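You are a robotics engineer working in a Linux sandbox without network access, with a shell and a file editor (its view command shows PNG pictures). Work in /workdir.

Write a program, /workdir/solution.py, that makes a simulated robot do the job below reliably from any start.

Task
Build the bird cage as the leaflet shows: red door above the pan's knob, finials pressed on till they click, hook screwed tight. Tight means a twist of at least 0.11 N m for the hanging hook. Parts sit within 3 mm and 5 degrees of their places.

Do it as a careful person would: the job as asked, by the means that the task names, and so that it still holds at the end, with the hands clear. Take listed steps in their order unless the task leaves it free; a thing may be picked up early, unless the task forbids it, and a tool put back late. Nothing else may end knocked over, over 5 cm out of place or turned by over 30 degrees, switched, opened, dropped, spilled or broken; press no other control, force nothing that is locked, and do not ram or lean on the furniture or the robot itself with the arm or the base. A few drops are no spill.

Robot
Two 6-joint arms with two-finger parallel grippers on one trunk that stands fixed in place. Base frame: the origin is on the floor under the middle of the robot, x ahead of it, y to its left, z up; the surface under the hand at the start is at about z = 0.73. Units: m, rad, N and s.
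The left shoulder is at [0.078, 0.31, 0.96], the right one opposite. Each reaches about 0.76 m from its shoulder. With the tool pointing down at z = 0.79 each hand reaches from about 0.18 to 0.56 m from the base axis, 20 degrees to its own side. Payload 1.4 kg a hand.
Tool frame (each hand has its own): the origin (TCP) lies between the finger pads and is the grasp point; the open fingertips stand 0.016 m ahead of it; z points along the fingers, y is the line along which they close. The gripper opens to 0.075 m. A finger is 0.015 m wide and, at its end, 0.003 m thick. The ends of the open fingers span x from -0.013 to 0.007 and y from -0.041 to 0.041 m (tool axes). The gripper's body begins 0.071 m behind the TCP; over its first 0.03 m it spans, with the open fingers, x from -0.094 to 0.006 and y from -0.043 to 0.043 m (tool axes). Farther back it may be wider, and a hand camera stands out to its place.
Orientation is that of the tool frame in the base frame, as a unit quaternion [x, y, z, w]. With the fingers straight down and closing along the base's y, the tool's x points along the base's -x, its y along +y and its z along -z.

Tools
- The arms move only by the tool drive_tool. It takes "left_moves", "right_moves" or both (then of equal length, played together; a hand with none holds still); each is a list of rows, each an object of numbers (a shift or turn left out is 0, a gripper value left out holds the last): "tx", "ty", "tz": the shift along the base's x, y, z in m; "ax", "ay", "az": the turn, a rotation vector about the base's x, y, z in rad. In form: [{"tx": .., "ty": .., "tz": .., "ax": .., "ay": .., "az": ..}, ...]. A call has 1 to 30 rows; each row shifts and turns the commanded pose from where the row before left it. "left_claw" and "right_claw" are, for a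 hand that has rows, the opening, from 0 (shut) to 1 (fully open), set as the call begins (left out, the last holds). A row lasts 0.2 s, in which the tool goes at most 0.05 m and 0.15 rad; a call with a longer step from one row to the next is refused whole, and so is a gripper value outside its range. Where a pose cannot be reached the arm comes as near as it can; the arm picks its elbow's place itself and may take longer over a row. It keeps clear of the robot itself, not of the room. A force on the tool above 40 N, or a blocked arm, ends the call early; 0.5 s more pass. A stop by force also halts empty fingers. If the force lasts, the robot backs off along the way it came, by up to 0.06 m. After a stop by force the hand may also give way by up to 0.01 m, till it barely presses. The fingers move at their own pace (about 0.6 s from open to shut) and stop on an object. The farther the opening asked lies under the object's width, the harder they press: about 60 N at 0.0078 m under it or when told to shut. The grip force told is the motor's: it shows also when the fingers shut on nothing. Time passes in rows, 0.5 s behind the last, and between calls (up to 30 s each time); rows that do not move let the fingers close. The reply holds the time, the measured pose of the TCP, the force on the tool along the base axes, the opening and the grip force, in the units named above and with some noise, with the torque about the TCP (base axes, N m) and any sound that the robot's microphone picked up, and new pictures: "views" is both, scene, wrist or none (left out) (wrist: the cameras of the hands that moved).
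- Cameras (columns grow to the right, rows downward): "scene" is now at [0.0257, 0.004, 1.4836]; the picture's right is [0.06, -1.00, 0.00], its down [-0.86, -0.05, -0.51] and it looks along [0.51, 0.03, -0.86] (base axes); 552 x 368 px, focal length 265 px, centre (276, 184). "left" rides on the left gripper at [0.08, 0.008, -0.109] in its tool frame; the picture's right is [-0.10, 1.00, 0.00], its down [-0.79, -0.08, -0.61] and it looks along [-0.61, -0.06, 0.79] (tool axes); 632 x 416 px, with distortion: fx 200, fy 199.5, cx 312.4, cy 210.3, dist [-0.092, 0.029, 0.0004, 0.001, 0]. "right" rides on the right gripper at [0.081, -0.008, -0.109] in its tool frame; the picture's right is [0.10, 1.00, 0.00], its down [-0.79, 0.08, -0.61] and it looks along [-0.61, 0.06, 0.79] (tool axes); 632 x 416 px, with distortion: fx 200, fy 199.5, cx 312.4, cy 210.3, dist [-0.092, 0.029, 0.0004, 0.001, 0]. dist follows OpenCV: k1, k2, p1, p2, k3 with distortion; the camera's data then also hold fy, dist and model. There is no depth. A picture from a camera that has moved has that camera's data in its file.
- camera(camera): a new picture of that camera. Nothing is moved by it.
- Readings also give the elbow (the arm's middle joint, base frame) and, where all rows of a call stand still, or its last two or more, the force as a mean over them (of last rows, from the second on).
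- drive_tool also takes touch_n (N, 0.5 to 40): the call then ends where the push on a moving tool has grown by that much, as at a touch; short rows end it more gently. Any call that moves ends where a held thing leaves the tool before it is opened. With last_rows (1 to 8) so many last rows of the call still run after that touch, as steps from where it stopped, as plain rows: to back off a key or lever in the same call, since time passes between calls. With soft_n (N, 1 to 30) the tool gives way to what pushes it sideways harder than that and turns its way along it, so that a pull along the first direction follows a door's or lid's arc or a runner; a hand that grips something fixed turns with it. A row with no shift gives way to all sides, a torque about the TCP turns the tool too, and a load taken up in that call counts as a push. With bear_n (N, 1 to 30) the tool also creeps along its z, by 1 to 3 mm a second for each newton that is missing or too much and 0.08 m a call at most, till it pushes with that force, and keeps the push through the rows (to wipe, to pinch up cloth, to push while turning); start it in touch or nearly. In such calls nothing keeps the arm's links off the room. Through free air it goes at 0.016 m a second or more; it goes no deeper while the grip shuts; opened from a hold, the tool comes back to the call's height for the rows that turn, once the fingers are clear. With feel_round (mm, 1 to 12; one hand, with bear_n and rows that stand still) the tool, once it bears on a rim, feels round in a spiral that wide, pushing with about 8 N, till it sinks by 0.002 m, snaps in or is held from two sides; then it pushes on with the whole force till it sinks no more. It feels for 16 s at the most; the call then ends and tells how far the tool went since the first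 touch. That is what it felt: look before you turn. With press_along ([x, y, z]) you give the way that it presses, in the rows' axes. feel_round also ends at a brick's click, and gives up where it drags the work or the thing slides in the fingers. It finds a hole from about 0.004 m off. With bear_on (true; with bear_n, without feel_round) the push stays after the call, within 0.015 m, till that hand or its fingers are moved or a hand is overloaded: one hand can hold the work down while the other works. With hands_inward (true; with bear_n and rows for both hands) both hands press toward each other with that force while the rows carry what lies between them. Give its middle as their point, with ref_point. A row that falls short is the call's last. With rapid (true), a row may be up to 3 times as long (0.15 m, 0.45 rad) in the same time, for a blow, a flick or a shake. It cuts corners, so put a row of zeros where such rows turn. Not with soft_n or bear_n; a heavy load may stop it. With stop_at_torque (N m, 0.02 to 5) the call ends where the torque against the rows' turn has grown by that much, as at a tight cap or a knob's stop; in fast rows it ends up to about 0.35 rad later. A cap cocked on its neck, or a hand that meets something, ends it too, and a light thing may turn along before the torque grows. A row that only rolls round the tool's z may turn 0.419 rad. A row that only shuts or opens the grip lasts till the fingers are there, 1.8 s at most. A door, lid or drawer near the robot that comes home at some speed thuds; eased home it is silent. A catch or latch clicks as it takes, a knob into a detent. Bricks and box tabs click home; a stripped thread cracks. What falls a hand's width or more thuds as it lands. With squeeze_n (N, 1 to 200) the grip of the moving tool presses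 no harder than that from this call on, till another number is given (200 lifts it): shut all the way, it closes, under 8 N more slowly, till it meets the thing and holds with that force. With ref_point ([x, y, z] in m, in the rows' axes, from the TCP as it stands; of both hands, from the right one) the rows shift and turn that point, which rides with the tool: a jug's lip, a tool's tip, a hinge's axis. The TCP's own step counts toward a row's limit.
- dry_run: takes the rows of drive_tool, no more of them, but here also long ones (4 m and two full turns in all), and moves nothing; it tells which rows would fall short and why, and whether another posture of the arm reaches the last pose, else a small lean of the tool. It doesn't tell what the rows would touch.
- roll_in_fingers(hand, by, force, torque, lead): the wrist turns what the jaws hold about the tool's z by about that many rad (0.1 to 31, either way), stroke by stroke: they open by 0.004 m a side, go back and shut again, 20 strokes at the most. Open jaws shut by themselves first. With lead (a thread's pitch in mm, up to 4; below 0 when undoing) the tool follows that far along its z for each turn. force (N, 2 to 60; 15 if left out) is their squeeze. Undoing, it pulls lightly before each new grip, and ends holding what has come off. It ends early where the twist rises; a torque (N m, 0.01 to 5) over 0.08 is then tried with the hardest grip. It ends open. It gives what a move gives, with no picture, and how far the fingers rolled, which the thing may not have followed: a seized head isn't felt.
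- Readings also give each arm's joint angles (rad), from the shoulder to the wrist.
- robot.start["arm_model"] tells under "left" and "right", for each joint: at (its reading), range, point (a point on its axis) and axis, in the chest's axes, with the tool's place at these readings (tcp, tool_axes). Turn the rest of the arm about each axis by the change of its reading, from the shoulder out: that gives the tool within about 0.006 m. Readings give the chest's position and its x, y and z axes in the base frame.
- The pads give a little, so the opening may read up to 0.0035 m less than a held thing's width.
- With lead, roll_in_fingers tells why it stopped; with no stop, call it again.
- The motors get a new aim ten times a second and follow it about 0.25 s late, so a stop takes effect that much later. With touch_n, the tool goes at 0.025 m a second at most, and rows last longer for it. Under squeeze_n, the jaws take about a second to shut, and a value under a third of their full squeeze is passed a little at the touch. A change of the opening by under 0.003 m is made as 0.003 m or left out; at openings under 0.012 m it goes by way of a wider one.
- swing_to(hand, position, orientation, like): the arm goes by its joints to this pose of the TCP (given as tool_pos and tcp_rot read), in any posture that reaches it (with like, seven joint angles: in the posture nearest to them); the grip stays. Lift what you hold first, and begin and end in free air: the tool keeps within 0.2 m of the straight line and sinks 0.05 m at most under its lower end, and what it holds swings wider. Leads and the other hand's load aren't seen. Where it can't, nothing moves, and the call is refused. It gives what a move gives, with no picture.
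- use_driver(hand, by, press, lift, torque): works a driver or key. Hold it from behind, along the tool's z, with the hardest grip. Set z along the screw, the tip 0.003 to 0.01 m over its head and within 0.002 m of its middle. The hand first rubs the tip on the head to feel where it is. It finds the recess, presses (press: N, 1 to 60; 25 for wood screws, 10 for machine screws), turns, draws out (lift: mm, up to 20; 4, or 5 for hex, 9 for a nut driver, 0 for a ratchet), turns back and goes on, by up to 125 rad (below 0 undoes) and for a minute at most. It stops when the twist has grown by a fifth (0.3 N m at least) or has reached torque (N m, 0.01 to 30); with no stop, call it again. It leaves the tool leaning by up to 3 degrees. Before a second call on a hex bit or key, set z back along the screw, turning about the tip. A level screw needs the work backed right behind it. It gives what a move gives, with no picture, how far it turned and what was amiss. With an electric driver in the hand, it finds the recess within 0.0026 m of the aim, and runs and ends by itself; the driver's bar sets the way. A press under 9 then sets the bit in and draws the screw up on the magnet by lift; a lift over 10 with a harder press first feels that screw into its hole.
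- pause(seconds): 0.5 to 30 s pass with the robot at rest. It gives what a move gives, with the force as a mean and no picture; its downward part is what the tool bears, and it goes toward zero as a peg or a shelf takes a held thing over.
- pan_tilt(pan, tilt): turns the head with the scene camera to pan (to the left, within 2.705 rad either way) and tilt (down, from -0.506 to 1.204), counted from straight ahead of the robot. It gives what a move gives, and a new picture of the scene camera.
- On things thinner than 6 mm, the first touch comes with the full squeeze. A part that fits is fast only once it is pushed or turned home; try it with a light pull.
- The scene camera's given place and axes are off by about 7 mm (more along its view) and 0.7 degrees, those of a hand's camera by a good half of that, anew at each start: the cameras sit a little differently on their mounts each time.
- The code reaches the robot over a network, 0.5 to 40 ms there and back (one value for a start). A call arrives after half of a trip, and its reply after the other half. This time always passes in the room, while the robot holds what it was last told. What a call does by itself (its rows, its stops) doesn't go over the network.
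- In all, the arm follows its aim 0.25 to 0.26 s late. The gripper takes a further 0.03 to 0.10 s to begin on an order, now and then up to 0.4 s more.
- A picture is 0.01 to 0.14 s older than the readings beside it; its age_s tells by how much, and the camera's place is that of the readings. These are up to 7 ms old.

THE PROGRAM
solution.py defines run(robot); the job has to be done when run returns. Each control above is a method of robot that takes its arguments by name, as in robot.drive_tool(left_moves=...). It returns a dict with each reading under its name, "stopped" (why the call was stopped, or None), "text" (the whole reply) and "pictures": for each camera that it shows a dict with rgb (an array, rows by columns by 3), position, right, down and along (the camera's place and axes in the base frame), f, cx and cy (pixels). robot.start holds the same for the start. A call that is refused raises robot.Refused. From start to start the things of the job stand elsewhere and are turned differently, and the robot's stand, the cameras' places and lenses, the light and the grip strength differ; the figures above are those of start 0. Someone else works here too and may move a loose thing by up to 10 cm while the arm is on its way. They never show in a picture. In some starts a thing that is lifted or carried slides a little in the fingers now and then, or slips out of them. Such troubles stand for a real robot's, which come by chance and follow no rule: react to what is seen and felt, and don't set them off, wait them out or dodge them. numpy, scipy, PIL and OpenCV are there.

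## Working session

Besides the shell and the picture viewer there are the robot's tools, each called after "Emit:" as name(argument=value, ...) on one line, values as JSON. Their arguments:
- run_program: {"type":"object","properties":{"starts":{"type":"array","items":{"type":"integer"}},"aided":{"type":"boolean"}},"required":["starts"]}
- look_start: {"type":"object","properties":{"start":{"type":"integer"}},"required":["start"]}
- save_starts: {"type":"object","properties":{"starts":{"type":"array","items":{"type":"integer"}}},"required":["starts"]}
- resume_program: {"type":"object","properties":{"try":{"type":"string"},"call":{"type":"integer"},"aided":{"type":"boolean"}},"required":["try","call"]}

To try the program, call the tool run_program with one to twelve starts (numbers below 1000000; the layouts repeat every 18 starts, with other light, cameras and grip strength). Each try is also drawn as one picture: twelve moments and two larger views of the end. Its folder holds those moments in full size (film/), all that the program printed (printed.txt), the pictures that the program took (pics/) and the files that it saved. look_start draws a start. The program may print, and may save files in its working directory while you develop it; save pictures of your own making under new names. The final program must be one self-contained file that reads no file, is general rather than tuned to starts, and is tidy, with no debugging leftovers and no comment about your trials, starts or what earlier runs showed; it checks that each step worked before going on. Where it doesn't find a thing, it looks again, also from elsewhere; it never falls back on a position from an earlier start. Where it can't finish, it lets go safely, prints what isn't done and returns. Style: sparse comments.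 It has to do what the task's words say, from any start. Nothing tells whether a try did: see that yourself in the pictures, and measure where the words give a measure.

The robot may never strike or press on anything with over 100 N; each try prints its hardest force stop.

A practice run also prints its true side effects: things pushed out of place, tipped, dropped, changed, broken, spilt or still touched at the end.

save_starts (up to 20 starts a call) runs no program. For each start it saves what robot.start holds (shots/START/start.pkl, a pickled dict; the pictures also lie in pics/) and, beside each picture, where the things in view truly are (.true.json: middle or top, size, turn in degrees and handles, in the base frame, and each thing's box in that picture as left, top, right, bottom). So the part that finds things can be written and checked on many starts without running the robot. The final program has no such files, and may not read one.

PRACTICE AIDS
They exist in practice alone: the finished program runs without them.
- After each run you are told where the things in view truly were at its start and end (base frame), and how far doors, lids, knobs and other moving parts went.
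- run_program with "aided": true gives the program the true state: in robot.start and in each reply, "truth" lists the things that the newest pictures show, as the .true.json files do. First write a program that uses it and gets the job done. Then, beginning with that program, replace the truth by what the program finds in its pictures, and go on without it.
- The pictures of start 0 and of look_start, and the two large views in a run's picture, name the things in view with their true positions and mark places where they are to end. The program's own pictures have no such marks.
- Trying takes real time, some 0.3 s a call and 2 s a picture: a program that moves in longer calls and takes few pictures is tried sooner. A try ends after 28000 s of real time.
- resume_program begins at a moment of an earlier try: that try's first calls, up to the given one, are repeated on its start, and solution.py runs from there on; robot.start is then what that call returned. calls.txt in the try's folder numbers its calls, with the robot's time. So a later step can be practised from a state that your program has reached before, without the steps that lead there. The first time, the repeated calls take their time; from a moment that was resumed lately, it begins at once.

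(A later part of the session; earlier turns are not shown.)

```bash
cd /workdir; cat > dev/mont.py <<'EOF'
import cv2,numpy as np,sys
def mont(ims,cols,out,scale=1.0,labels=None):
    h=max(i.shape[0] for i in ims); w=max(i.shape[1] for i in ims)
    T=[]
    for k,i in enumerate(ims):
        t=np.zeros((h,w,3),np.uint8); t[:i.shape[0],:i.shape[1]]=i
        if scale!=1: t=cv2.resize(t,None,fx=scale,fy=scale,interpolation=cv2.INTER_CUBIC if scale>1 else cv2.INTER_AREA)
        if labels: cv2.putText(t,str(labels[k]),(4,16),0,0.55,(0,255,255),1,cv2.LINE_AA)
        T.append(t)
    while len(T)%cols: T.append(np.zeros_like(T[0]))
    cv2.imwrite(out,np.vstack([np.hstack(T[r:r+cols]) for r in range(0,len(T),cols)]))
EOF
python3 -c "
import sys; sys.path.insert(0,'dev')
from mont import *
import pickle
L=pickle.load(open('runs/003_start1/log.pkl','rb'))
idx=[1,2,3,7,9,10,11,12,13,14,15,16]
mont([L[i][2]['pictures']['right']['rgb'][::-1,::-1,::-1] for i in idx],3,'v/a.png',1.0,idx)
print(L[4][2]['text'][700:])
"
```

```text
is stretched; short by 0.04 m and 0.017 rad)
right joints allow a turn about the tool's z of: [1.92, -2.269]
chest position: [0.0001, -0.0, 0.9598]
chest axes: [[1.0, 0.0, 0.0], [0.0, 1.0, 0.0], [0.0, 0.0, 1.0]]
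head pan, tilt: [0.19, 1.138]
```

View /workdir/v/a.png

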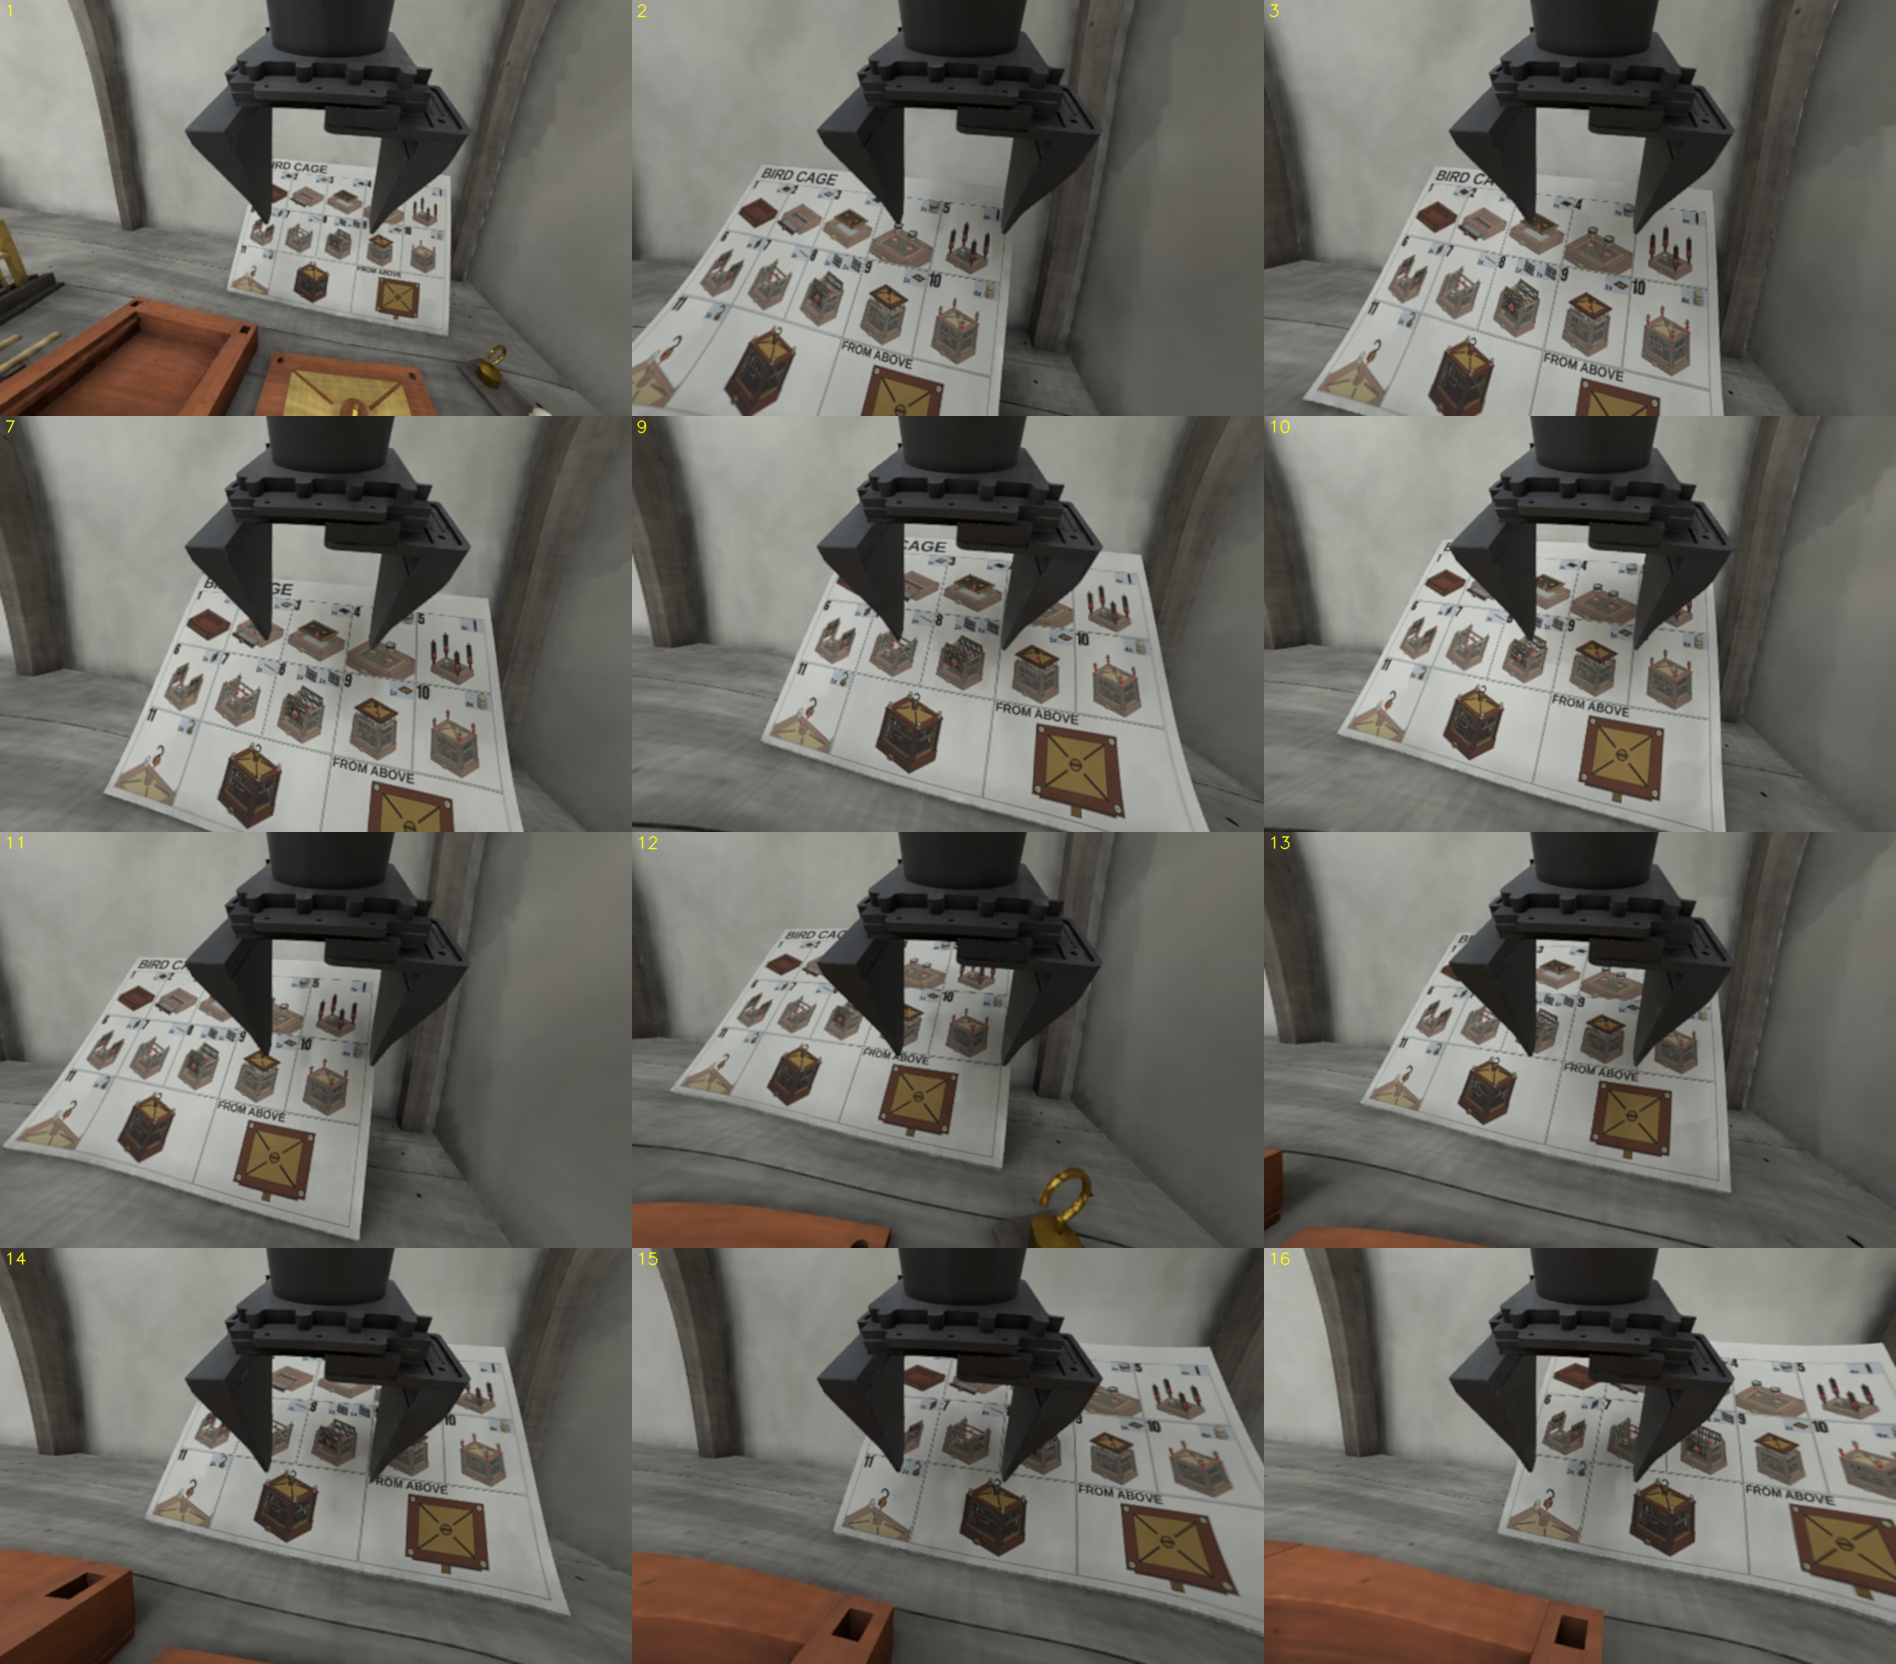

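```bash
cd /workdir; cat > dev/leaf.py <<'EOF'
import pickle,cv2,numpy as np
L=pickle.load(open('runs/003_start1/log.pkl','rb'))
def und(p,S=2):
    K=np.array([[p['f'],0,p['cx']],[0,p['fy'],p['cy']],[0,0,1]])
    K2=np.array([[-200*S,0,700],[0,-200*S,450],[0,0,1.]])
    m=cv2.initUndistortRectifyMap(K,p['dist'],None,K2,(1400,1000),cv2.CV_32FC1)
    return cv2.remap(p['rgb'][:,:,::-1],*m,cv2.INTER_CUBIC),K,K2
ims={i:und(L[i][2]['pictures']['right'])[0] for i in range(1,18)}
allg=np.median([cv2.cvtColor(i,cv2.COLOR_BGR2GRAY) for i in ims.values()],0)
sd=np.max([cv2.cvtColor(i,cv2.COLOR_BGR2GRAY) for i in ims.values()],0)
mask=(cv2.dilate((sd<85).astype(np.uint8),np.ones((9,9)))==0).astype(np.uint8)
sift=cv2.SIFT_create(contrastThreshold=0.01)
ref=9
cv2.imwrite('v/ref.png',ims[ref])
# rectify with card corners in view 13
p=L[1][2]['pictures']['right']
import sys
s=pickle.load(open('shots/1/start.pkl','rb'))['pictures']['scene']['rgb'][:,:,::-1]
W,H=1500,1080
H0=cv2.getPerspectiveTransform(np.float32([(299,10.5),(441,33),(400,129),(285,106)]),np.float32([(0,0),(W,0),(W,H),(0,H)]))
base=cv2.warpPerspective(s,H0,(W,H),flags=cv2.INTER_CUBIC)
sm=cv2.resize(base,None,fx=.3,fy=.3,interpolation=cv2.INTER_AREA)
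k0,d0=sift.detectAndCompute(sm,None)
acc=np.zeros((H,W,3));wt=np.zeros((H,W))
out={}
def reg(i,k0,d0,sc):
    k,d=sift.detectAndCompute(ims[i],mask)
    m=[a for a,b in cv2.BFMatcher().knnMatch(d,d0,2) if a.distance<0.8*b.distance]
    Hh,inl=cv2.findHomography(np.float32([k[a.queryIdx].pt for a in m]),np.float32([k0[a.trainIdx].pt for a in m])/sc,cv2.RANSAC,8)
    return Hh,inl.sum()
Hr,n=reg(7,k0,d0,.3);print(n)
r=cv2.warpPerspective(ims[7],Hr,(W,H)); mr=cv2.warpPerspective(mask,Hr,(W,H)); r[mr==0]=base[mr==0]
k0,d0=sift.detectAndCompute(cv2.resize(r,None,fx=.5,fy=.5,interpolation=cv2.INTER_AREA),None)
g=lambda a:cv2.cvtColor(a,cv2.COLOR_BGR2GRAY).astype(np.float32)
for i in ims:
    Hh,n=reg(i,k0,d0,.5)
    w=cv2.warpPerspective(ims[i],Hh,(W,H),flags=cv2.INTER_CUBIC); m=cv2.warpPerspective(mask*(ims[i].max(2)>0).astype(np.uint8),Hh,(W,H))
    m=cv2.erode(m,np.ones((15,15)))
    try:
        cc,E=cv2.findTransformECC(g(r),g(w),np.eye(3,dtype=np.float32),cv2.MOTION_HOMOGRAPHY,(3,50,1e-5),m,5)
    except Exception as e: print(i,'fail');continue
    w=cv2.warpPerspective(w,E,(W,H),flags=cv2.INTER_CUBIC|cv2.WARP_INVERSE_MAP)
    Hi=np.linalg.inv(Hh); yy,xx=np.mgrid[:H,:W]; J=np.abs(np.linalg.det(Hi)/(Hi[2,0]*xx+Hi[2,1]*yy+Hi[2,2])**3)
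    print(i,n,cc)
    if cc>0.7: ww=m*J**4; acc+=w*ww[...,None]; wt+=ww
o=(acc/np.maximum(wt,1e-30)[...,None]).astype(np.float32)
o=o+1.5*(o-cv2.GaussianBlur(o,(0,0),4))
cv2.imwrite('v/leaf.png',np.clip(o*1.35,0,255))
EOF
python3 dev/leaf.py
```

```text
118
1 135 0.9370639684864657
2 351 0.9337840899235019
3 438 0.9615595306913876
4 427 0.9614368992492542
5 445 0.9645936820330806
6 458 0.9730612703236912
7 943 0.9995378887376029
8 376 0.9396756689306922
9 336 0.9573390415732274
10 322 0.9528692938193698
11 213 0.9438425136382576
12 119 0.8905122851189978
13 166 0.8790974768287378
14 186 0.9146445210137211
15 178 0.8544990757408243
16 159 0.8031904282534722
17 187 0.8556161789837814[ WARN:0@22.206] global loadsave.cpp:1063 imwrite_ Unsupported depth image for selected encoder is fallbacked to CV_8U.
```

View /workdir/v/leaf.png

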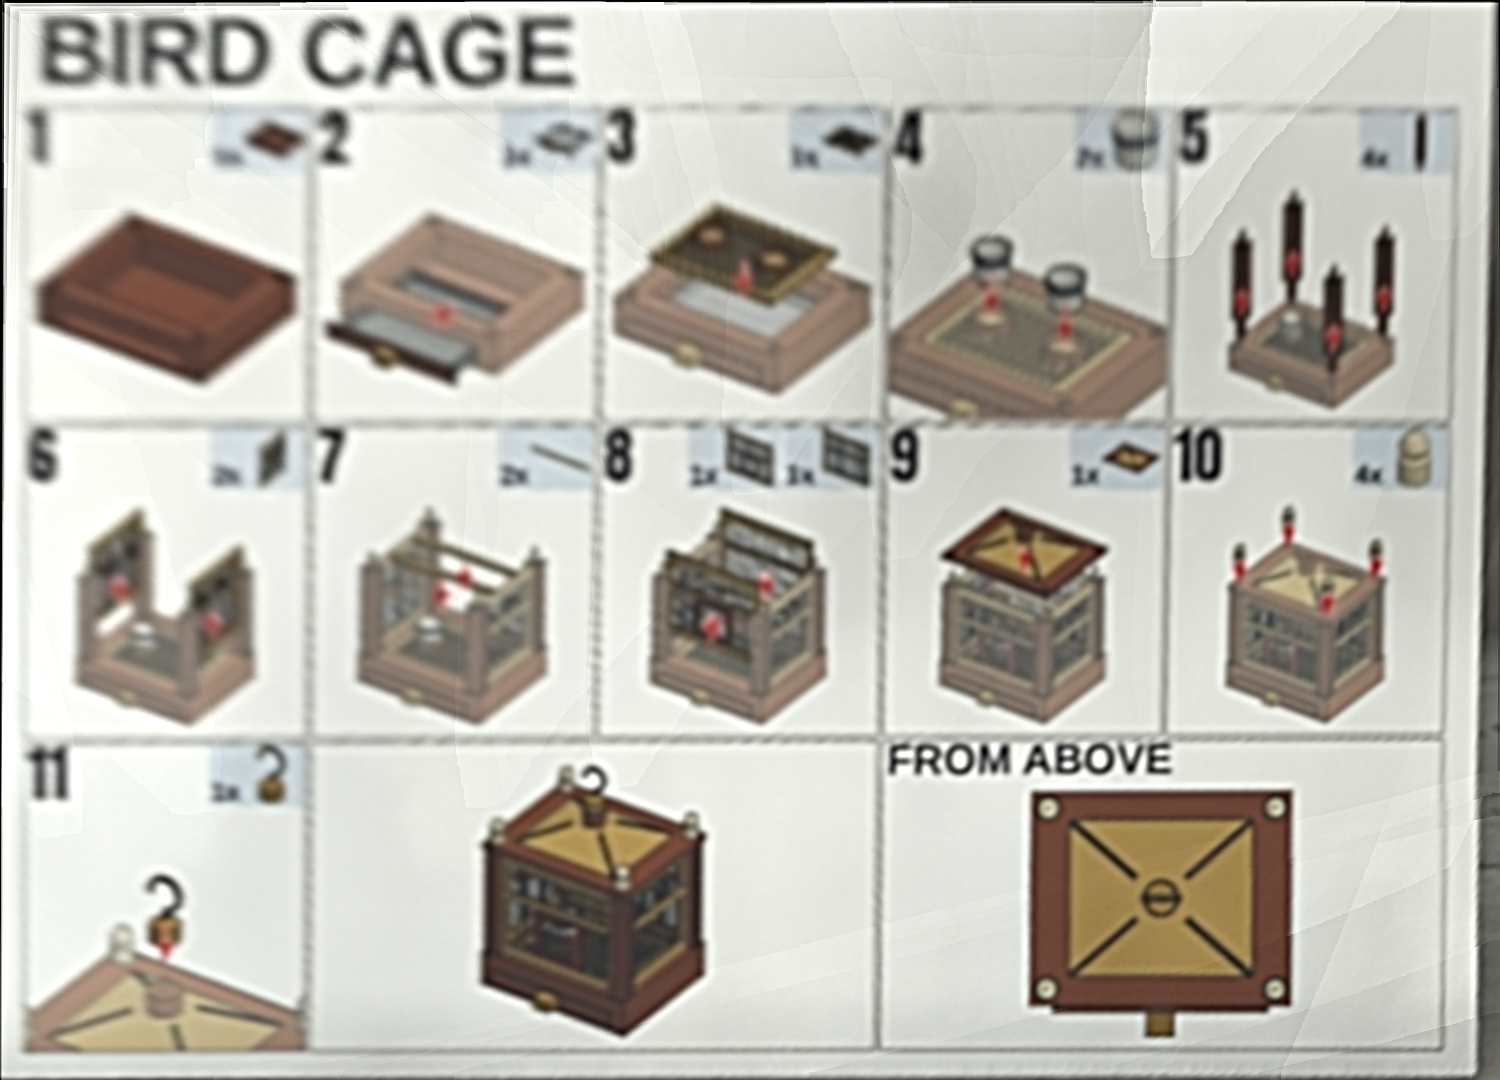

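```bash
cd /workdir; python3 -c "
import pickle
L=pickle.load(open('runs/003_start1/log.pkl','rb'))
o=L[1][2]
print(o['truth']); print({k:v for k,v in o['pictures']['right'].items() if k!='rgb'})
for i in range(4):
    d=pickle.load(open(f'shots/{i}/start.pkl','rb'))
    import numpy as np
    from scipy.spatial.transform import Rotation as Rot
    for h in ('left','right'):
        R=Rot.from_quat(d[h+'_tcp_rot']).as_matrix(); p=d['pictures'][h]
        print(h,(R.T@(p['position']-d[h+'_tool_pos'])).round(4),(R.T@np.c_[p['right'],p['down'],p['along']]).T.round(3).tolist(),p['f'],p['fy'],p['cx'],p['cy'],p['dist'])
"; ls -la --time-style=full-iso runs/003_start1 runs/003_start1/pics | head -30
```

```text
[{'name': 'cage base', 'centre': [0.492, 0.08, 0.753], 'size': [0.206, 0.166, 0.046], 'yaw': -90.0, 'tilt': 0, 'foot_top_z': [0.73, 0.776]}, {'name': 'sliding pan', 'centre': [0.31, 0.075, 0.739], 'size': [0.17, 0.165, 0.019], 'yaw': 4.0, 'tilt': 0, 'foot_top_z': [0.73, 0.749]}, {'name': 'floor grate', 'centre': [0.284, -0.114, 0.739], 'size': [0.152, 0.116, 0.018], 'yaw': -95.0, 'tilt': 0, 'foot_top_z': [0.73, 0.748]}, {'name': 'feed cup', 'centre': [0.34, -0.237, 0.745], 'size': [0.036, 0.034, 0.03], 'yaw': 9.0, 'tilt': 0, 'foot_top_z': [0.73, 0.76]}, {'name': 'feed cup', 'centre': [0.261, -0.246, 0.745], 'size': [0.036, 0.034, 0.03], 'yaw': -140.0, 'tilt': 0, 'foot_top_z': [0.73, 0.76]}, {'name': 'grooved post', 'centre': [0.273, 0.413, 0.832], 'size': [0.022, 0.022, 0.193], 'yaw': -85.0, 'tilt': 0, 'foot_top_z': [0.736, 0.929]}, {'name': 'grooved post', 'centre': [0.277, 0.361, 0.832], 'size': [0.022, 0.022, 0.193], 'yaw': -85.0, 'tilt': 0, 'foot_top_z': [0.736, 0.929]}, {'name': 'grooved post', 'centre': [0.282, 0.309, 0.832], 'size': [0.022, 0.022, 0.193], 'yaw':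 -88.0, 'tilt': 0, 'foot_top_z': [0.736, 0.929]}, {'name': 'grooved post', 'centre': [0.286, 0.257, 0.832], 'size': [0.022, 0.022, 0.193], 'yaw': -80.0, 'tilt': 0, 'foot_top_z': [0.736, 0.929]}, {'name': 'door panel', 'centre': [0.449, 0.514, 0.807], 'size': [0.167, 0.006, 0.139], 'yaw': 29.0, 'tilt': 0, 'foot_top_z': [0.738, 0.877]}, {'name': 'plain long panel', 'centre': [0.474, 0.468, 0.807], 'size': [0.167, 0.006, 0.139], 'yaw': 29.0, 'tilt': 0, 'foot_top_z': [0.738, 0.877]}, {'name': 'short panel', 'centre': [0.496, 0.428, 0.807], 'size': [0.127, 0.018, 0.139], 'yaw': 29.0, 'tilt': 0, 'foot_top_z': [0.738, 0.877]}, {'name': 'short panel', 'centre': [0.521, 0.382, 0.807], 'size': [0.127, 0.018, 0.139], 'yaw': 29.0, 'tilt': 0, 'foot_top_z': [0.738, 0.877]}, {'name': 'perch', 'centre': [0.428, 0.266, 0.751], 'size': [0.01, 0.01, 0.172], 'yaw': -80.0, 'tilt': 90, 'foot_top_z': [0.745, 0.757]}, {'name': 'perch', 'centre': [0.435, 0.226, 0.751], 'size': [0.01, 0.01, 0.172], 'yaw': -80.0, 'tilt': 90, 'foot_top_z': [0.745, 0.757]}, {'name': 'cage roof', 'centre': [0.494, -0.159, 0.759], 'size': [0.206, 0.166, 0.059], 'yaw': -86.0, 'tilt': 0, 'foot_top_z': [0.73, 0.789]}]
{'position': array([ 0.3664, -0.1103,  1.0158]), 'right': array([-0.0762,  0.9955, -0.0571]), 'down': array([0.2161, 0.0724, 0.9737]), 'along': array([ 0.9734,  0.0619, -0.2206]), 'f': 200.0, 'cx': 312.4, 'cy': 210.3, 'fy': 199.5, 'dist': array([-0.092 ,  0.029 ,  0.0004,  0.001 ,  0.    ]), 'model': 'radial', 'age_s': 0.026}
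left [ 0.0798  0.0077 -0.1095] [[-0.097, 0.995, -0.001], [-0.787, -0.078, -0.611], [-0.609, -0.058, 0.791]] 200.0 199.5 312.4 210.3 [-0.092   0.029   0.0004  0.001   0.    ]
right [ 0.08   -0.0079 -0.1092] [[0.097, 0.995, -0.001], [-0.788, 0.076, -0.611], [-0.608, 0.06, 0.792]] 200.0 199.5 312.4 210.3 [-0.092   0.029   0.0004  0.001   0.    ]
left [ 0.08    0.0076 -0.1095] [[-0.097, 0.995, -0.002], [-0.788, -0.078, -0.611], [-0.608, -0.058, 0.792]] 200.0 199.5 312.4 210.3 [-0.092   0.029   0.0004  0.001   0.    ]
right [ 0.0799 -0.0074 -0.1097] [[0.097, 0.995, -0.001], [-0.788, 0.076, -0.612], [-0.609, 0.06, 0.791]] 200.0 199.5 312.4 210.3 [-0.092   0.029   0.0004  0.001   0.    ]
left [ 0.0804  0.0078 -0.1096] [[-0.098, 0.995, 0.003], [-0.786, -0.076, -0.613], [-0.61, -0.063, 0.79]] 200.0 199.5 312.4 210.3 [-0.092   0.029   0.0004  0.001   0.    ]
right [ 0.0799 -0.0082 -0.1097] [[0.097, 0.995, 0.003], [-0.788, 0.079, -0.611], [-0.609, 0.057, 0.791]] 200.0 199.5 312.4 210.3 [-0.092   0.029   0.0004  0.001   0.    ]
left [ 0.0802  0.008  -0.1095] [[-0.099, 0.995, -0.0], [-0.786, -0.078, -0.613], [-0.61, -0.06, 0.79]] 200.0 199.5 312.4 210.3 [-0.092   0.029   0.0004  0.001   0.    ]
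right [ 0.0802 -0.0075 -0.1099] [[0.096, 0.995, 0.001], [-0.788, 0.076, -0.611], [-0.608, 0.058, 0.792]] 200.0 199.5 312.4 210.3 [-0.092   0.029   0.0004  0.001   0.    ]
runs/003_start1:
total 16564
drwxr-xr-x 4 agent agent     4096 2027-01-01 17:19:04.071183129 +0000 .
drwxr-xr-x 4 agent agent     4096 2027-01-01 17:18:43.787182274 +0000 ..
-rw-r--r-- 1 agent agent      341 1970-01-01 00:00:00.000000000 +0000 calls.txt
drwxr-xr-x 2 agent agent     4096 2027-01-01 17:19:04.063183129 +0000 film
-rw-r--r-- 1 agent agent  1236811 1970-01-01 00:00:00.000000000 +0000 film.png
-rw-r--r-- 1 agent agent 15688358 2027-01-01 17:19:00.607182983 +0000 log.pkl
drwxr-xr-x 2 agent agent     4096 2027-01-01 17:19:00.578432619 +0000 pics
-rw-r--r-- 1 agent agent     6350 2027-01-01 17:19:00.591182982 +0000 printed.txt
-rw-r--r-- 1 agent agent     1700 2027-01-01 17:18:43.793214593 +0000 solution.py

runs/003_start1/pics:
total 6112
drwxr-xr-x 2 agent agent   4096 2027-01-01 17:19:00.578432619 +0000 .
drwxr-xr-x 4 agent agent   4096 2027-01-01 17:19:04.071183129 +0000 ..
-rw-r--r-- 1 agent agent    273 1970-01-01 00:00:00.000000000 +0000 000_left.json
-rw-r--r-- 1 agent agent 421566 1970-01-01 00:00:00.000000000 +0000 000_left.png
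-rw-r--r-- 1 agent agent    275 1970-01-01 00:00:00.000000000 +0000 000_right.json
-rw-r--r-- 1 agent agent 305180 1970-01-01 00:00:00.000000000 +0000 000_right.png
-rw-r--r-- 1 agent agent    197 1970-01-01 00:00:00.000000000 +0000 000_scene.json
-rw-r--r-- 1 agent agent 309597 1970-01-01 00:00:00.000000000 +0000 000_scene.png
-rw-r--r-- 1 agent agent    275 1970-01-01 00:00:00.000000000 +0000 001_right.json
-rw-r--r-- 1 agent agent 303943 1970-01-01 00:00:00.000000000 +0000 001_right.png
-rw-r--r-- 1 agent agent    273 1970-01-01 00:00:00.000000000 +0000 002_right.json
-rw-r--r-- 1 agent agent 296550 1970-01-01 00:00:00.000000000 +0000 002_right.png
-rw-r--r-- 1 agent agent    273 1970-01-01 00:00:00.000000000 +0000 003_right.json
-rw-r--r-- 1 agent agent 300959 1970-01-01 00:00:00.000000000 +0000 003_right.png
-rw-r--r-- 1 agent agent    273 1970-01-01 00:00:00.000000000 +0000 005_right.json
-rw-r--r-- 1 agent agent 296084 1970-01-01 00:00:00.000000000 +0000 005_right.png
```

```bash
cd /workdir; cat > dev/kin0.py <<'EOF'
import numpy as np, pickle
from scipy.spatial.transform import Rotation as Rot
DOWN=np.diag([-1.,1,-1])
def rot(v): return Rot.from_rotvec(v).as_matrix()
def rx(a): return rot([np.radians(a),0,0])
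def ry(a): return rot([0,np.radians(a),0])
def rz(a): return rot([0,0,np.radians(a)])
def T(R=np.eye(3),p=(0,0,0)):
    M=np.eye(4); M[:3,:3]=R; M[:3,3]=p; return M
J=[0,1,3,4,5,6]
class Kin:
    def __init__(s,start,h):
        m=start['arm_model'][h]; s.h=h
        C=T(np.array(start['chest axes']).T,start['chest position'])
        s.at=np.array(m['at'])[J]; s.rng=np.array(m['range'])[J]
        s.pt=np.array(m['point'])[J]@C[:3,:3].T+C[:3,3]; s.ax=np.array(m['axis'])[J]@C[:3,:3].T
        s.ax/=np.linalg.norm(s.ax,axis=1)[:,None]
        s.M=C@T(Rot.from_matrix(np.array(m['tool_axes']).T).as_matrix(),m['tcp'])
        s.sg=1 if h=='right' else -1
    def fk(s,q):
        A=np.eye(4)
        for p,a,d in zip(s.pt,s.ax,np.array(q)-s.at):
            R=rot(a*d); A=A@T(R,p-R@p)
        return A@s.M
    def ik(s,M):
        R=M[:3,:3]; W=M[:3,3]+R@[-0.0445,0,-0.166]-[s.pt[0,0],s.pt[0,1],s.pt[1,2]]
        a=np.arctan2(W[1],W[0]); u=np.array([np.cos(a),np.sin(a),0]); n=np.array([-u[1],u[0],0])
        z=R[:,2]; psi=np.arctan2(z@u,z[2])%(2*np.pi)
        q6=np.pi/2+np.arcsin(np.clip(z@n,-1,1))*-s.sg
        a6=u*np.cos(psi)-np.array([0,0,1])*np.sin(psi)
        q7=s.sg*np.arctan2(np.cross(a6,R[:,0])@z,a6@R[:,0])
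        r=W@u-0.02-0.0739*np.sin(psi); hh=W[2]-0.0739*np.cos(psi)
        L1,L2=0.264,0.2523; c=(r*r+hh*hh-L1*L1-L2*L2)/(2*L1*L2)
        if abs(c)>1: return None
        e=np.arccos(c); q2=np.arctan2(r,hh)-np.arctan2(L2*np.sin(e),L1+L2*np.cos(e)); q4=e+0.24
        return np.array([a*s.sg,q2,q4,psi-q2-q4,q6,q7])
    def margin(s,M):
        q=s.ik(M)
        if q is None: return -1
        lo=s.rng[:,0].copy(); lo[2]=0.35
        return min((q-lo).min(),(s.rng[:,1]-q).min())
if __name__=='__main__':
    L=pickle.load(open('runs/003_start1/log.pkl','rb'))
    for h in ('left','right'):
        k=Kin(L[0][2],h)
        for n,_,o in L[:18:3]:
            q=np.array(o[h+'_joint angles'])[J]; M=T(Rot.from_quat(o[h+'_tcp_rot']).as_matrix(),o[h+'_tool_pos'])
            print(h,((k.fk(q)-M)[:3,3]*1000).round(1),(k.ik(M)-q).round(3))
        q=np.array([.3,.5,1.2,.4,1.9,.7]); print((k.ik(k.fk(q))-q).round(3))
EOF
python3 dev/kin0.py
```

```text
left [-0.1 -0.  -0.3] [ 0.002  0.002 -0.002  0.001  0.001 -0.001]
left [ 0.  -0.3 -0.3] [ 0.     0.002 -0.001 -0.     0.     0.   ]
left [-0.1 -0.2 -0.3] [ 0.001  0.002 -0.001 -0.     0.     0.001]
left [-0.1 -0.2 -0.3] [ 0.001  0.002 -0.001 -0.     0.     0.001]
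left [ 0.  -0.2 -0.3] [ 0.001  0.002 -0.001 -0.     0.     0.   ]
left [-0.3  0.2 -0.3] [ 0.002  0.002 -0.001 -0.     0.     0.002]
[-0.001  0.002 -0.003  0.002 -0.001 -0.001]
right [ 0.1  0.4 -0.4] [-0.001  0.001 -0.001 -0.     0.001 -0.003]
right [ 0.3 -0.7 -0. ] [ 0.001  0.023 -0.046  0.024  0.    -0.001]Traceback (most recent call last):
  File "/workdir/dev/kin0.py", line 48, in <module>
    print(h,((k.fk(q)-M)[:3,3]*1000).round(1),(k.ik(M)-q).round(3))
                                               ~~~~~~~^~
TypeError: unsupported operand type(s) for -: 'NoneType' and 'float'
```

```bash
cd /workdir; cat > dev/ex.py <<'EOF'
import numpy as np, pickle
from kin0 import *
CAM={'left':np.array([.08,.0078,-.1096]),'right':np.array([.08,-.0078,-.1096])}
def hand_pts(w=0.075):
    P=[]
    for s in (-1,1):
        for t in np.linspace(0,1,6):
            z=0.016-0.087*t
            for x in np.linspace(-0.013-0.07*t,0.007,3):
                for y in (w/2,w/2+0.003+0.03*t): P.append([x,s*y,z])
    for z in np.linspace(-.075,-.24,8):
        for a in np.linspace(0,6.28,8): P.append([-.0445+.05*np.cos(a),.05*np.sin(a),z])
    for dx in (-.025,.025):
        for dy in (-.03,.03):
            for dz in (-.025,.02): P.append([.085+dx,dy,-.115+dz])
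    return np.array(P)
HP=hand_pts()
def obstacles(truth):
    O=[]
    for t in truth:
        s=np.array(t['size'])
        if t['tilt']>45: s=np.array([s[0],s[2],s[1]])
        O.append((np.array(t['centre']),rz(t['yaw']),s/2))
    return O
def clear(M,O):
    P=HP@M[:3,:3].T+M[:3,3]; d=P[:,2].min()-0.73
    for c,R,h in O:
        d=min(d,np.linalg.norm(np.maximum(np.abs((P-c)@R)-h,0),axis=1).min())
    return d
def view(h,t,dist,az,el,off=12,roll=0):
    R=rz(az)@ry(-(90-el-off))@DOWN
    d=rz(az)@np.array([np.cos(np.radians(el)),0,-np.sin(np.radians(el))])
    R=rot(d*np.radians(roll))@R
    return T(R,np.array(t)-dist*d-R@CAM[h])
def interp(A,B,n):
    w=Rot.from_matrix(B[:3,:3]@A[:3,:3].T).as_rotvec()
    return [T(rot(w*k/n)@A[:3,:3],A[:3,3]+(B[:3,3]-A[:3,3])*k/n) for k in range(1,n+1)]
def plan(k,A,B,O,m=0.015):
    def ok(A,B): return all(k.margin(M)>0.01 and clear(M,O)>m for M in interp(A,B,12))
    if ok(A,B): return [B]
    for up in (0.04,0.08,0.12,0.18):
        for back in (0,0.06,0.12):
            A2=A.copy();B2=B.copy();A2[:3,3]+=[-back,0,up];B2[:3,3]+=[-back,0,up]
            for W in ([A2,B],[B2,B],[A2,B2,B]):
                if all(ok(a,b) for a,b in zip([A]+W,W)): return W
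    return None
class R:
    def __init__(s,robot): s.r=robot; s.last=dict(robot.start); s.log=[('start',{},robot.start)]
    def call(s,name,**k):
        o=getattr(s.r,name)(**k); s.log.append((name,k,o)); s.last.update(o); return o
    def pose(s,h): return T(Rot.from_quat(s.last[h+'_tcp_rot']).as_matrix(),s.last[h+'_tool_pos'])
    def go(s,h,B,views='wrist',step=0.04,**k):
        A=s.pose(h); d=B[:3,3]-A[:3,3]; w=Rot.from_matrix(B[:3,:3]@A[:3,:3].T).as_rotvec()
        n=min(27,int(max(np.linalg.norm(d)/step,np.linalg.norm(w)/0.12))+1)
        rows=[dict(zip(['tx','ty','tz','ax','ay','az'],map(float,np.r_[d,w]/n)))]*n+[{}]*3
        o=s.call('drive_tool',**{h+'_moves':rows},views=views,**k)
        M=s.pose(h)
        print(len(s.log)-1,h,'aim',np.round(B[:3,3],3),'err',np.round((M-B)[:3,3]*1000,1),np.round(np.degrees(Rot.from_matrix(M[:3,:3]@B[:3,:3].T).as_rotvec()),1),o['stopped'],o[h+'_force'],o[h+'_gripper_width'])
        return o
    def save(s): pickle.dump(s.log,open('log.pkl','wb'))
EOF
cat > solution.py <<'EOF'
import sys; sys.path.insert(0,'/workdir/dev')
from ex import *
def tour(start):
    O=obstacles(start['truth'])+[(np.array([.5,-.36,.76]),rz(28),np.array([.13,.025,.035])),(np.array([.28,.335,.745]),rz(5),np.array([.03,.12,.02]))]
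    tg={'right':[((.3,-.24,.745),),((.284,-.114,.74),),((.31,.05,.74),),((.47,.08,.76),),((.494,-.159,.76),),((.57,-.32,.76),),((.46,-.385,.75),)],
        'left':[((.286,.27,.91),),((.28,.3,.78),),((.43,.25,.75),),((.521,.382,.82),),((.449,.514,.82),),((.49,.08,.76),),((.31,.075,.74),)]}
    out=[]
    for h in tg:
        k=Kin(start,h); A=T(Rot.from_quat(start[h+'_tcp_rot']).as_matrix(),start[h+'_tool_pos']); H=A.copy()
        for (t,) in tg[h]:
            az0=np.degrees(np.arctan2(t[1]-k.pt[0,1],t[0]-k.pt[0,0]))
            for da,el in ((0,78),(-60,62),(-35,42),(0,30),(35,42),(60,62)):
                for dist in (.11,.13,.15,.17,.2,.24):
                    B=view(h,t,dist,az0+da,el)
                    if k.margin(B)>0.03 and clear(B,O)>0.025:
                        W=plan(k,A,B,O)
                        if W: out.append((h,W,(t,da,el,dist))); A=B; break
        W=plan(k,A,H,O)
        out.append((h,W,'home'))
    return out
def run(robot):
    r=R(robot)
    for h,W,info in tour(robot.start):
        for M in W[:-1]: r.go(h,M,views='none')
        print(info); r.go(h,W[-1])
    r.save()
if __name__=='__main__':
    L=pickle.load(open('runs/003_start1/log.pkl','rb'))
    for h,W,i in tour(L[0][2]): print(h,len(W),i)
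EOF
time python3 solution.py
```

```text
right 1 ((0.3, -0.24, 0.745), 0, 78, 0.17)
right 1 ((0.3, -0.24, 0.745), -60, 62, 0.17)
right 1 ((0.3, -0.24, 0.745), -35, 42, 0.15)
right 1 ((0.3, -0.24, 0.745), 0, 30, 0.15)
right 1 ((0.3, -0.24, 0.745), 35, 42, 0.15)
right 1 ((0.3, -0.24, 0.745), 60, 62, 0.17)
right 1 ((0.284, -0.114, 0.74), 0, 78, 0.17)
right 1 ((0.284, -0.114, 0.74), -60, 62, 0.17)
right 1 ((0.284, -0.114, 0.74), -35, 42, 0.15)
right 1 ((0.284, -0.114, 0.74), 0, 30, 0.13)
right 1 ((0.284, -0.114, 0.74), 35, 42, 0.15)
right 1 ((0.284, -0.114, 0.74), 60, 62, 0.17)
right 1 ((0.31, 0.05, 0.74), 0, 78, 0.17)
right 1 ((0.31, 0.05, 0.74), -60, 62, 0.17)
right 1 ((0.31, 0.05, 0.74), -35, 42, 0.15)
right 1 ((0.31, 0.05, 0.74), 0, 30, 0.15)
right 1 ((0.31, 0.05, 0.74), 35, 42, 0.15)
right 1 ((0.31, 0.05, 0.74), 60, 62, 0.17)
right 1 ((0.47, 0.08, 0.76), -35, 42, 0.15)
right 1 ((0.47, 0.08, 0.76), 0, 30, 0.15)
right 1 ((0.47, 0.08, 0.76), 35, 42, 0.15)
right 1 ((0.494, -0.159, 0.76), -60, 62, 0.2)
right 1 ((0.494, -0.159, 0.76), -35, 42, 0.17)
right 1 ((0.494, -0.159, 0.76), 0, 30, 0.17)
right 1 ((0.494, -0.159, 0.76), 35, 42, 0.17)
right 1 ((0.494, -0.159, 0.76), 60, 62, 0.2)
right 1 ((0.57, -0.32, 0.76), -60, 62, 0.2)
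right 1 ((0.57, -0.32, 0.76), -35, 42, 0.2)
right 1 ((0.57, -0.32, 0.76), 0, 30, 0.2)
right 1 ((0.57, -0.32, 0.76), 35, 42, 0.2)
right 1 ((0.57, -0.32, 0.76), 60, 62, 0.2)
right 1 ((0.46, -0.385, 0.75), 0, 78, 0.2)
right 1 ((0.46, -0.385, 0.75), -60, 62, 0.2)
right 1 ((0.46, -0.385, 0.75), -35, 42, 0.2)
right 1 ((0.46, -0.385, 0.75), 0, 30, 0.2)
right 1 ((0.46, -0.385, 0.75), 35, 42, 0.2)
right 1 ((0.46, -0.385, 0.75), 60, 62, 0.2)
right 1 home
left 2 ((0.286, 0.27, 0.91), 0, 78, 0.11)
left 1 ((0.286, 0.27, 0.91), -60, 62, 0.11)
left 1 ((0.286, 0.27, 0.91), -35, 42, 0.11)
left 1 ((0.286, 0.27, 0.91), 0, 30, 0.11)
left 1 ((0.286, 0.27, 0.91), 35, 42, 0.17)
left 1 ((0.286, 0.27, 0.91), 60, 62, 0.17)
left 3 ((0.28, 0.3, 0.78), 0, 30, 0.24)
left 2 ((0.43, 0.25, 0.75), 0, 78, 0.2)
left 1 ((0.43, 0.25, 0.75), -60, 62, 0.17)
left 3 ((0.43, 0.25, 0.75), 35, 42, 0.15)
left 1 ((0.43, 0.25, 0.75), 60, 62, 0.2)
left 2 ((0.521, 0.382, 0.82), -60, 62, 0.24)
left 1 ((0.521, 0.382, 0.82), -35, 42, 0.24)
left 1 ((0.521, 0.382, 0.82), 35, 42, 0.24)
left 1 ((0.521, 0.382, 0.82), 60, 62, 0.24)
left 1 ((0.449, 0.514, 0.82), -60, 62, 0.24)
left 1 ((0.449, 0.514, 0.82), -35, 42, 0.2)
left 1 ((0.449, 0.514, 0.82), 35, 42, 0.24)
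left 1 ((0.449, 0.514, 0.82), 60, 62, 0.24)
left 2 ((0.49, 0.08, 0.76), -60, 62, 0.17)
left 1 ((0.49, 0.08, 0.76), -35, 42, 0.15)
left 1 ((0.49, 0.08, 0.76), 0, 30, 0.15)
left 1 ((0.49, 0.08, 0.76), 35, 42, 0.15)
left 1 ((0.49, 0.08, 0.76), 60, 62, 0.17)
left 2 ((0.31, 0.075, 0.74), 0, 78, 0.17)
left 1 ((0.31, 0.075, 0.74), -60, 62, 0.17)
left 1 ((0.31, 0.075, 0.74), 0, 30, 0.13)
left 1 ((0.31, 0.075, 0.74), 35, 42, 0.15)
left 1 ((0.31, 0.075, 0.74), 60, 62, 0.17)
left 2 home
real	0m0.917s
user	0m1.065s
sys	0m0.036s
```

```bash
cd /workdir; python3 -c "
import pickle,numpy as np
d=pickle.load(open('shots/1/start.pkl','rb'))
p=d['pictures']['scene']
def ray(u,v): return p['along']+p['right']*(u-p['cx'])/p['f']+p['down']*(v-p['cy'])/p['f']
for uv in [(435,98),(448,255),(122,208),(200,62)]:
    r=ray(*uv); print(p['position']+r*(0.73-p['position'][2])/r[2])
"; sed -i 's/O=obstacles(start\[.truth.\])+\[/O=obstacles(start["truth"])+[(np.array([.5,-.6,1.]),rz(0),np.array([1,.12,1])),/' solution.py; python3 solution.py | grep -c .
```

```text
[ 0.82467758 -0.44959121  0.73      ]
[ 0.22917011 -0.44654808  0.73      ]
[0.18575646 0.5283496  0.73      ]
[0.84140937 0.49045363 0.73      ]
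64
```

Emit:
run_program(starts=[1], aided=true)

```text
start 1: the program ran to its end; ended at 184 s after 74 calls; force stops 0; side effects: none; picture: runs/004_start1/film.png
truly, at the start (base frame, m): cage base middle [0.492, 0.08, 0.753], turned -90.0 degrees; sliding pan middle [0.31, 0.075, 0.739], turned 4.0 degrees; floor grate middle [0.284, -0.114, 0.739], turned -95.0 degrees; feed cup middle [0.34, -0.237, 0.745], turned 9.0 degrees; feed cup middle [0.261, -0.246, 0.745], turned -140.0 degrees; grooved post middle [0.273, 0.413, 0.832], turned -85.0 degrees; grooved post middle [0.277, 0.361, 0.832], turned -85.0 degrees; grooved post middle [0.282, 0.309, 0.832], turned -88.0 degrees; grooved post middle [0.286, 0.257, 0.832], turned -80.0 degrees; door panel middle [0.449, 0.514, 0.807], turned 29.0 degrees; plain long panel middle [0.474, 0.468, 0.807], turned 29.0 degrees; short panel middle [0.496, 0.428, 0.807], turned 29.0 degrees; short panel middle [0.521, 0.382, 0.807], turned 29.0 degrees; perch middle [0.428, 0.266, 0.751], turned -80.0 degrees; perch middle [0.435, 0.226, 0.751], turned -80.0 degrees; cage roof middle [0.494, -0.159, 0.759], turned -86.0 degrees
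truly, at the end (base frame, m): cage base middle [0.492, 0.08, 0.753], turned -90.0 degrees; sliding pan middle [0.31, 0.075, 0.739], turned 4.0 degrees; floor grate middle [0.284, -0.114, 0.739], turned -95.0 degrees; feed cup middle [0.34, -0.237, 0.745], turned 9.0 degrees; feed cup middle [0.261, -0.246, 0.745], turned -140.0 degrees; grooved post middle [0.273, 0.413, 0.832], turned -85.0 degrees; grooved post middle [0.277, 0.361, 0.832], turned -85.0 degrees; grooved post middle [0.282, 0.309, 0.832], turned -88.0 degrees; grooved post middle [0.286, 0.257, 0.832], turned -80.0 degrees; door panel middle [0.449, 0.514, 0.807], turned 29.0 degrees; plain long panel middle [0.474, 0.468, 0.807], turned 29.0 degrees; short panel middle [0.496, 0.428, 0.807], turned 29.0 degrees; short panel middle [0.521, 0.382, 0.807], turned 29.0 degrees; perch middle [0.428, 0.266, 0.751], turned -80.0 degrees; perch middle [0.435, 0.226, 0.751], turned -80.0 degrees; cage roof middle [0.494, -0.159, 0.759], turned -86.0 degrees
 0.342 0.939] err [ 0.  -0.8  1.1] [-0.  -0.5 -0.3] None [-0.4, 0.4, 0.2] 0.0749
((0.521, 0.382, 0.82), 60, 62, 0.24)
56 left aim [0.526 0.374 0.949] err [-1.1 -0.1  1.1] [0.6 0.6 0. ] None [-1.9, 0.0, -1.2] 0.0749
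((0.449, 0.514, 0.82), -60, 62, 0.24)
57 left aim [0.44  0.51  0.949] err [ 1.4 -0.3 -0.8] [0.3 0.  0.5] None [-0.7, -0.2, -0.7] 0.0749
((0.449, 0.514, 0.82), -35, 42, 0.2)
58 left aim [0.429 0.508 0.912] err [-1.5  0.8 -3.9] [-0.4  0.6 -0.3] None [0.2, 1.1, 0.6] 0.0749
((0.449, 0.514, 0.82), 35, 42, 0.24)
59 left aim [0.434 0.466 0.939] err [ 0.3 -0.1  3.5] [ 0.3 -0.2 -0.2] None [-0.6, 0.1, -0.3] 0.0749
((0.449, 0.514, 0.82), 60, 62, 0.24)
60 left aim [0.457 0.508 0.949] err [-0.2  0.8 -0.2] [ 0.4  0.  -0.2] None [-0.1, -0.8, -0.1] 0.0749
61 left aim [0.457 0.508 0.989] err [-0.3  0.2  0.3] [0.  0.2 0.1] None [-1.4, -0.8, 0.4] 0.0749
((0.49, 0.08, 0.76), -60, 62, 0.17)
62 left aim [0.484 0.052 0.827] err [-0.2  3.5  1.8] [ 0.6 -0.1  0.6] None [-1.4, -0.2, -0.4] 0.0749
((0.49, 0.08, 0.76), -35, 42, 0.15)
63 left aim [0.491 0.061 0.819] err [-1.1 -3.3 -4.6] [ 0.2 -0.  -0.7] None [1.1, -1.0, -0.2] 0.0749
((0.49, 0.08, 0.76), 0, 30, 0.15)
64 left aim [0.491 0.071 0.821] err [ 0.3  2.  -0.8] [-0.3  0.4 -0. ] None [1.1, -0.3, 0.3] 0.0749
((0.49, 0.08, 0.76), 35, 42, 0.15)
65 left aim [0.509 0.075 0.819] err [ 0.7 -1.   4.5] [ 0.  -0.7 -0.1] None [-0.2, -0.1, 0.5] 0.0749
((0.49, 0.08, 0.76), 60, 62, 0.17)
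66 left aim [0.517 0.088 0.827] err [-0.5 -0.9  1.3] [ 0.4 -0.3 -0.5] None [-0.6, -0.1, -0.5] 0.0749
67 left aim [0.517 0.088 0.867] err [ 0.  -1.5 -3.4] [0.3 0.3 0.3] None [-1.1, 0.3, 0.0] 0.0749
((0.31, 0.075, 0.74), 0, 78, 0.17)
68 left aim [0.338 0.039 0.797] err [-0.3  2.3 -1.6] [0.8 0.7 0.7] None [0.1, 0.2, 0.5] 0.0749
((0.31, 0.075, 0.74), -60, 62, 0.17)
69 left aim [0.297 0.05  0.807] err [ 0.5 -0.9  1.2] [0.  0.5 0.1] None [0.4, -1.0, 0.1] 0.0749
((0.31, 0.075, 0.74), 0, 30, 0.13)
70 left aim [0.321 0.054 0.791] err [ 1.1 -1.5  2.7] [ 0.1 -0.8 -0.3] None [0.6, -1.0, 0.2] 0.0749
((0.31, 0.075, 0.74), 35, 42, 0.15)
71 left aim [0.327 0.065 0.799] err [-0.7  1.4 -2.1] [-0.2  0.   0.2] None [-0.5, 0.5, -0.3] 0.0749
((0.31, 0.075, 0.74), 60, 62, 0.17)
72 left aim [0.338 0.076 0.807] err [-0.5 -0.4 -0.1] [ 0.3 -0.4 -0.4] None [-0.4, 0.3, -0.1] 0.0749
73 left aim [0.218 0.076 0.927] err [-0.2 -1.1 -2.2] [0.1 0.8 0.2] None [0.9, 0.9, 0.2] 0.0749
home
74 left aim [0.272 0.448 0.996] err [ 2.6 -0.4  1.4] [-0.1 -0.3  0.6] None [-0.4, -0.5, 0.0] 0.0749
```

```bash
cd /workdir; cat > dev/show.py <<'EOF'
import sys,pickle; sys.path.insert(0,'/workdir/dev')
from mont import *
L=pickle.load(open(sys.argv[1]+'/log.pkl','rb'))
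idx=eval(sys.argv[2]); cols=int(sys.argv[3]); sc=float(sys.argv[4]); crop=eval(sys.argv[5]) if len(sys.argv)>5 else (0,416,0,632)
ims=[];lab=[]
for i in idx:
    for c,p in L[i][2].get('pictures',{}).items():
        im=p['rgb'][:,:,::-1]
        if c!='scene': im=im[::-1,::-1]
        ims.append(im[crop[0]:crop[1],crop[2]:crop[3]]); lab.append(f'{i}{c[0]}')
mont(ims,cols,sys.argv[6] if len(sys.argv)>6 else '/workdir/v/a.png',sc,lab)
EOF
python3 dev/show.py runs/004_start1 "range(1,19)" 3 1.0 "(130,416,0,632)" v/a.png;python3 dev/show.py runs/004_start1 "range(19,34)" 3 1.0 "(130,416,0,632)" v/b.png
```

```text
(no output)
```

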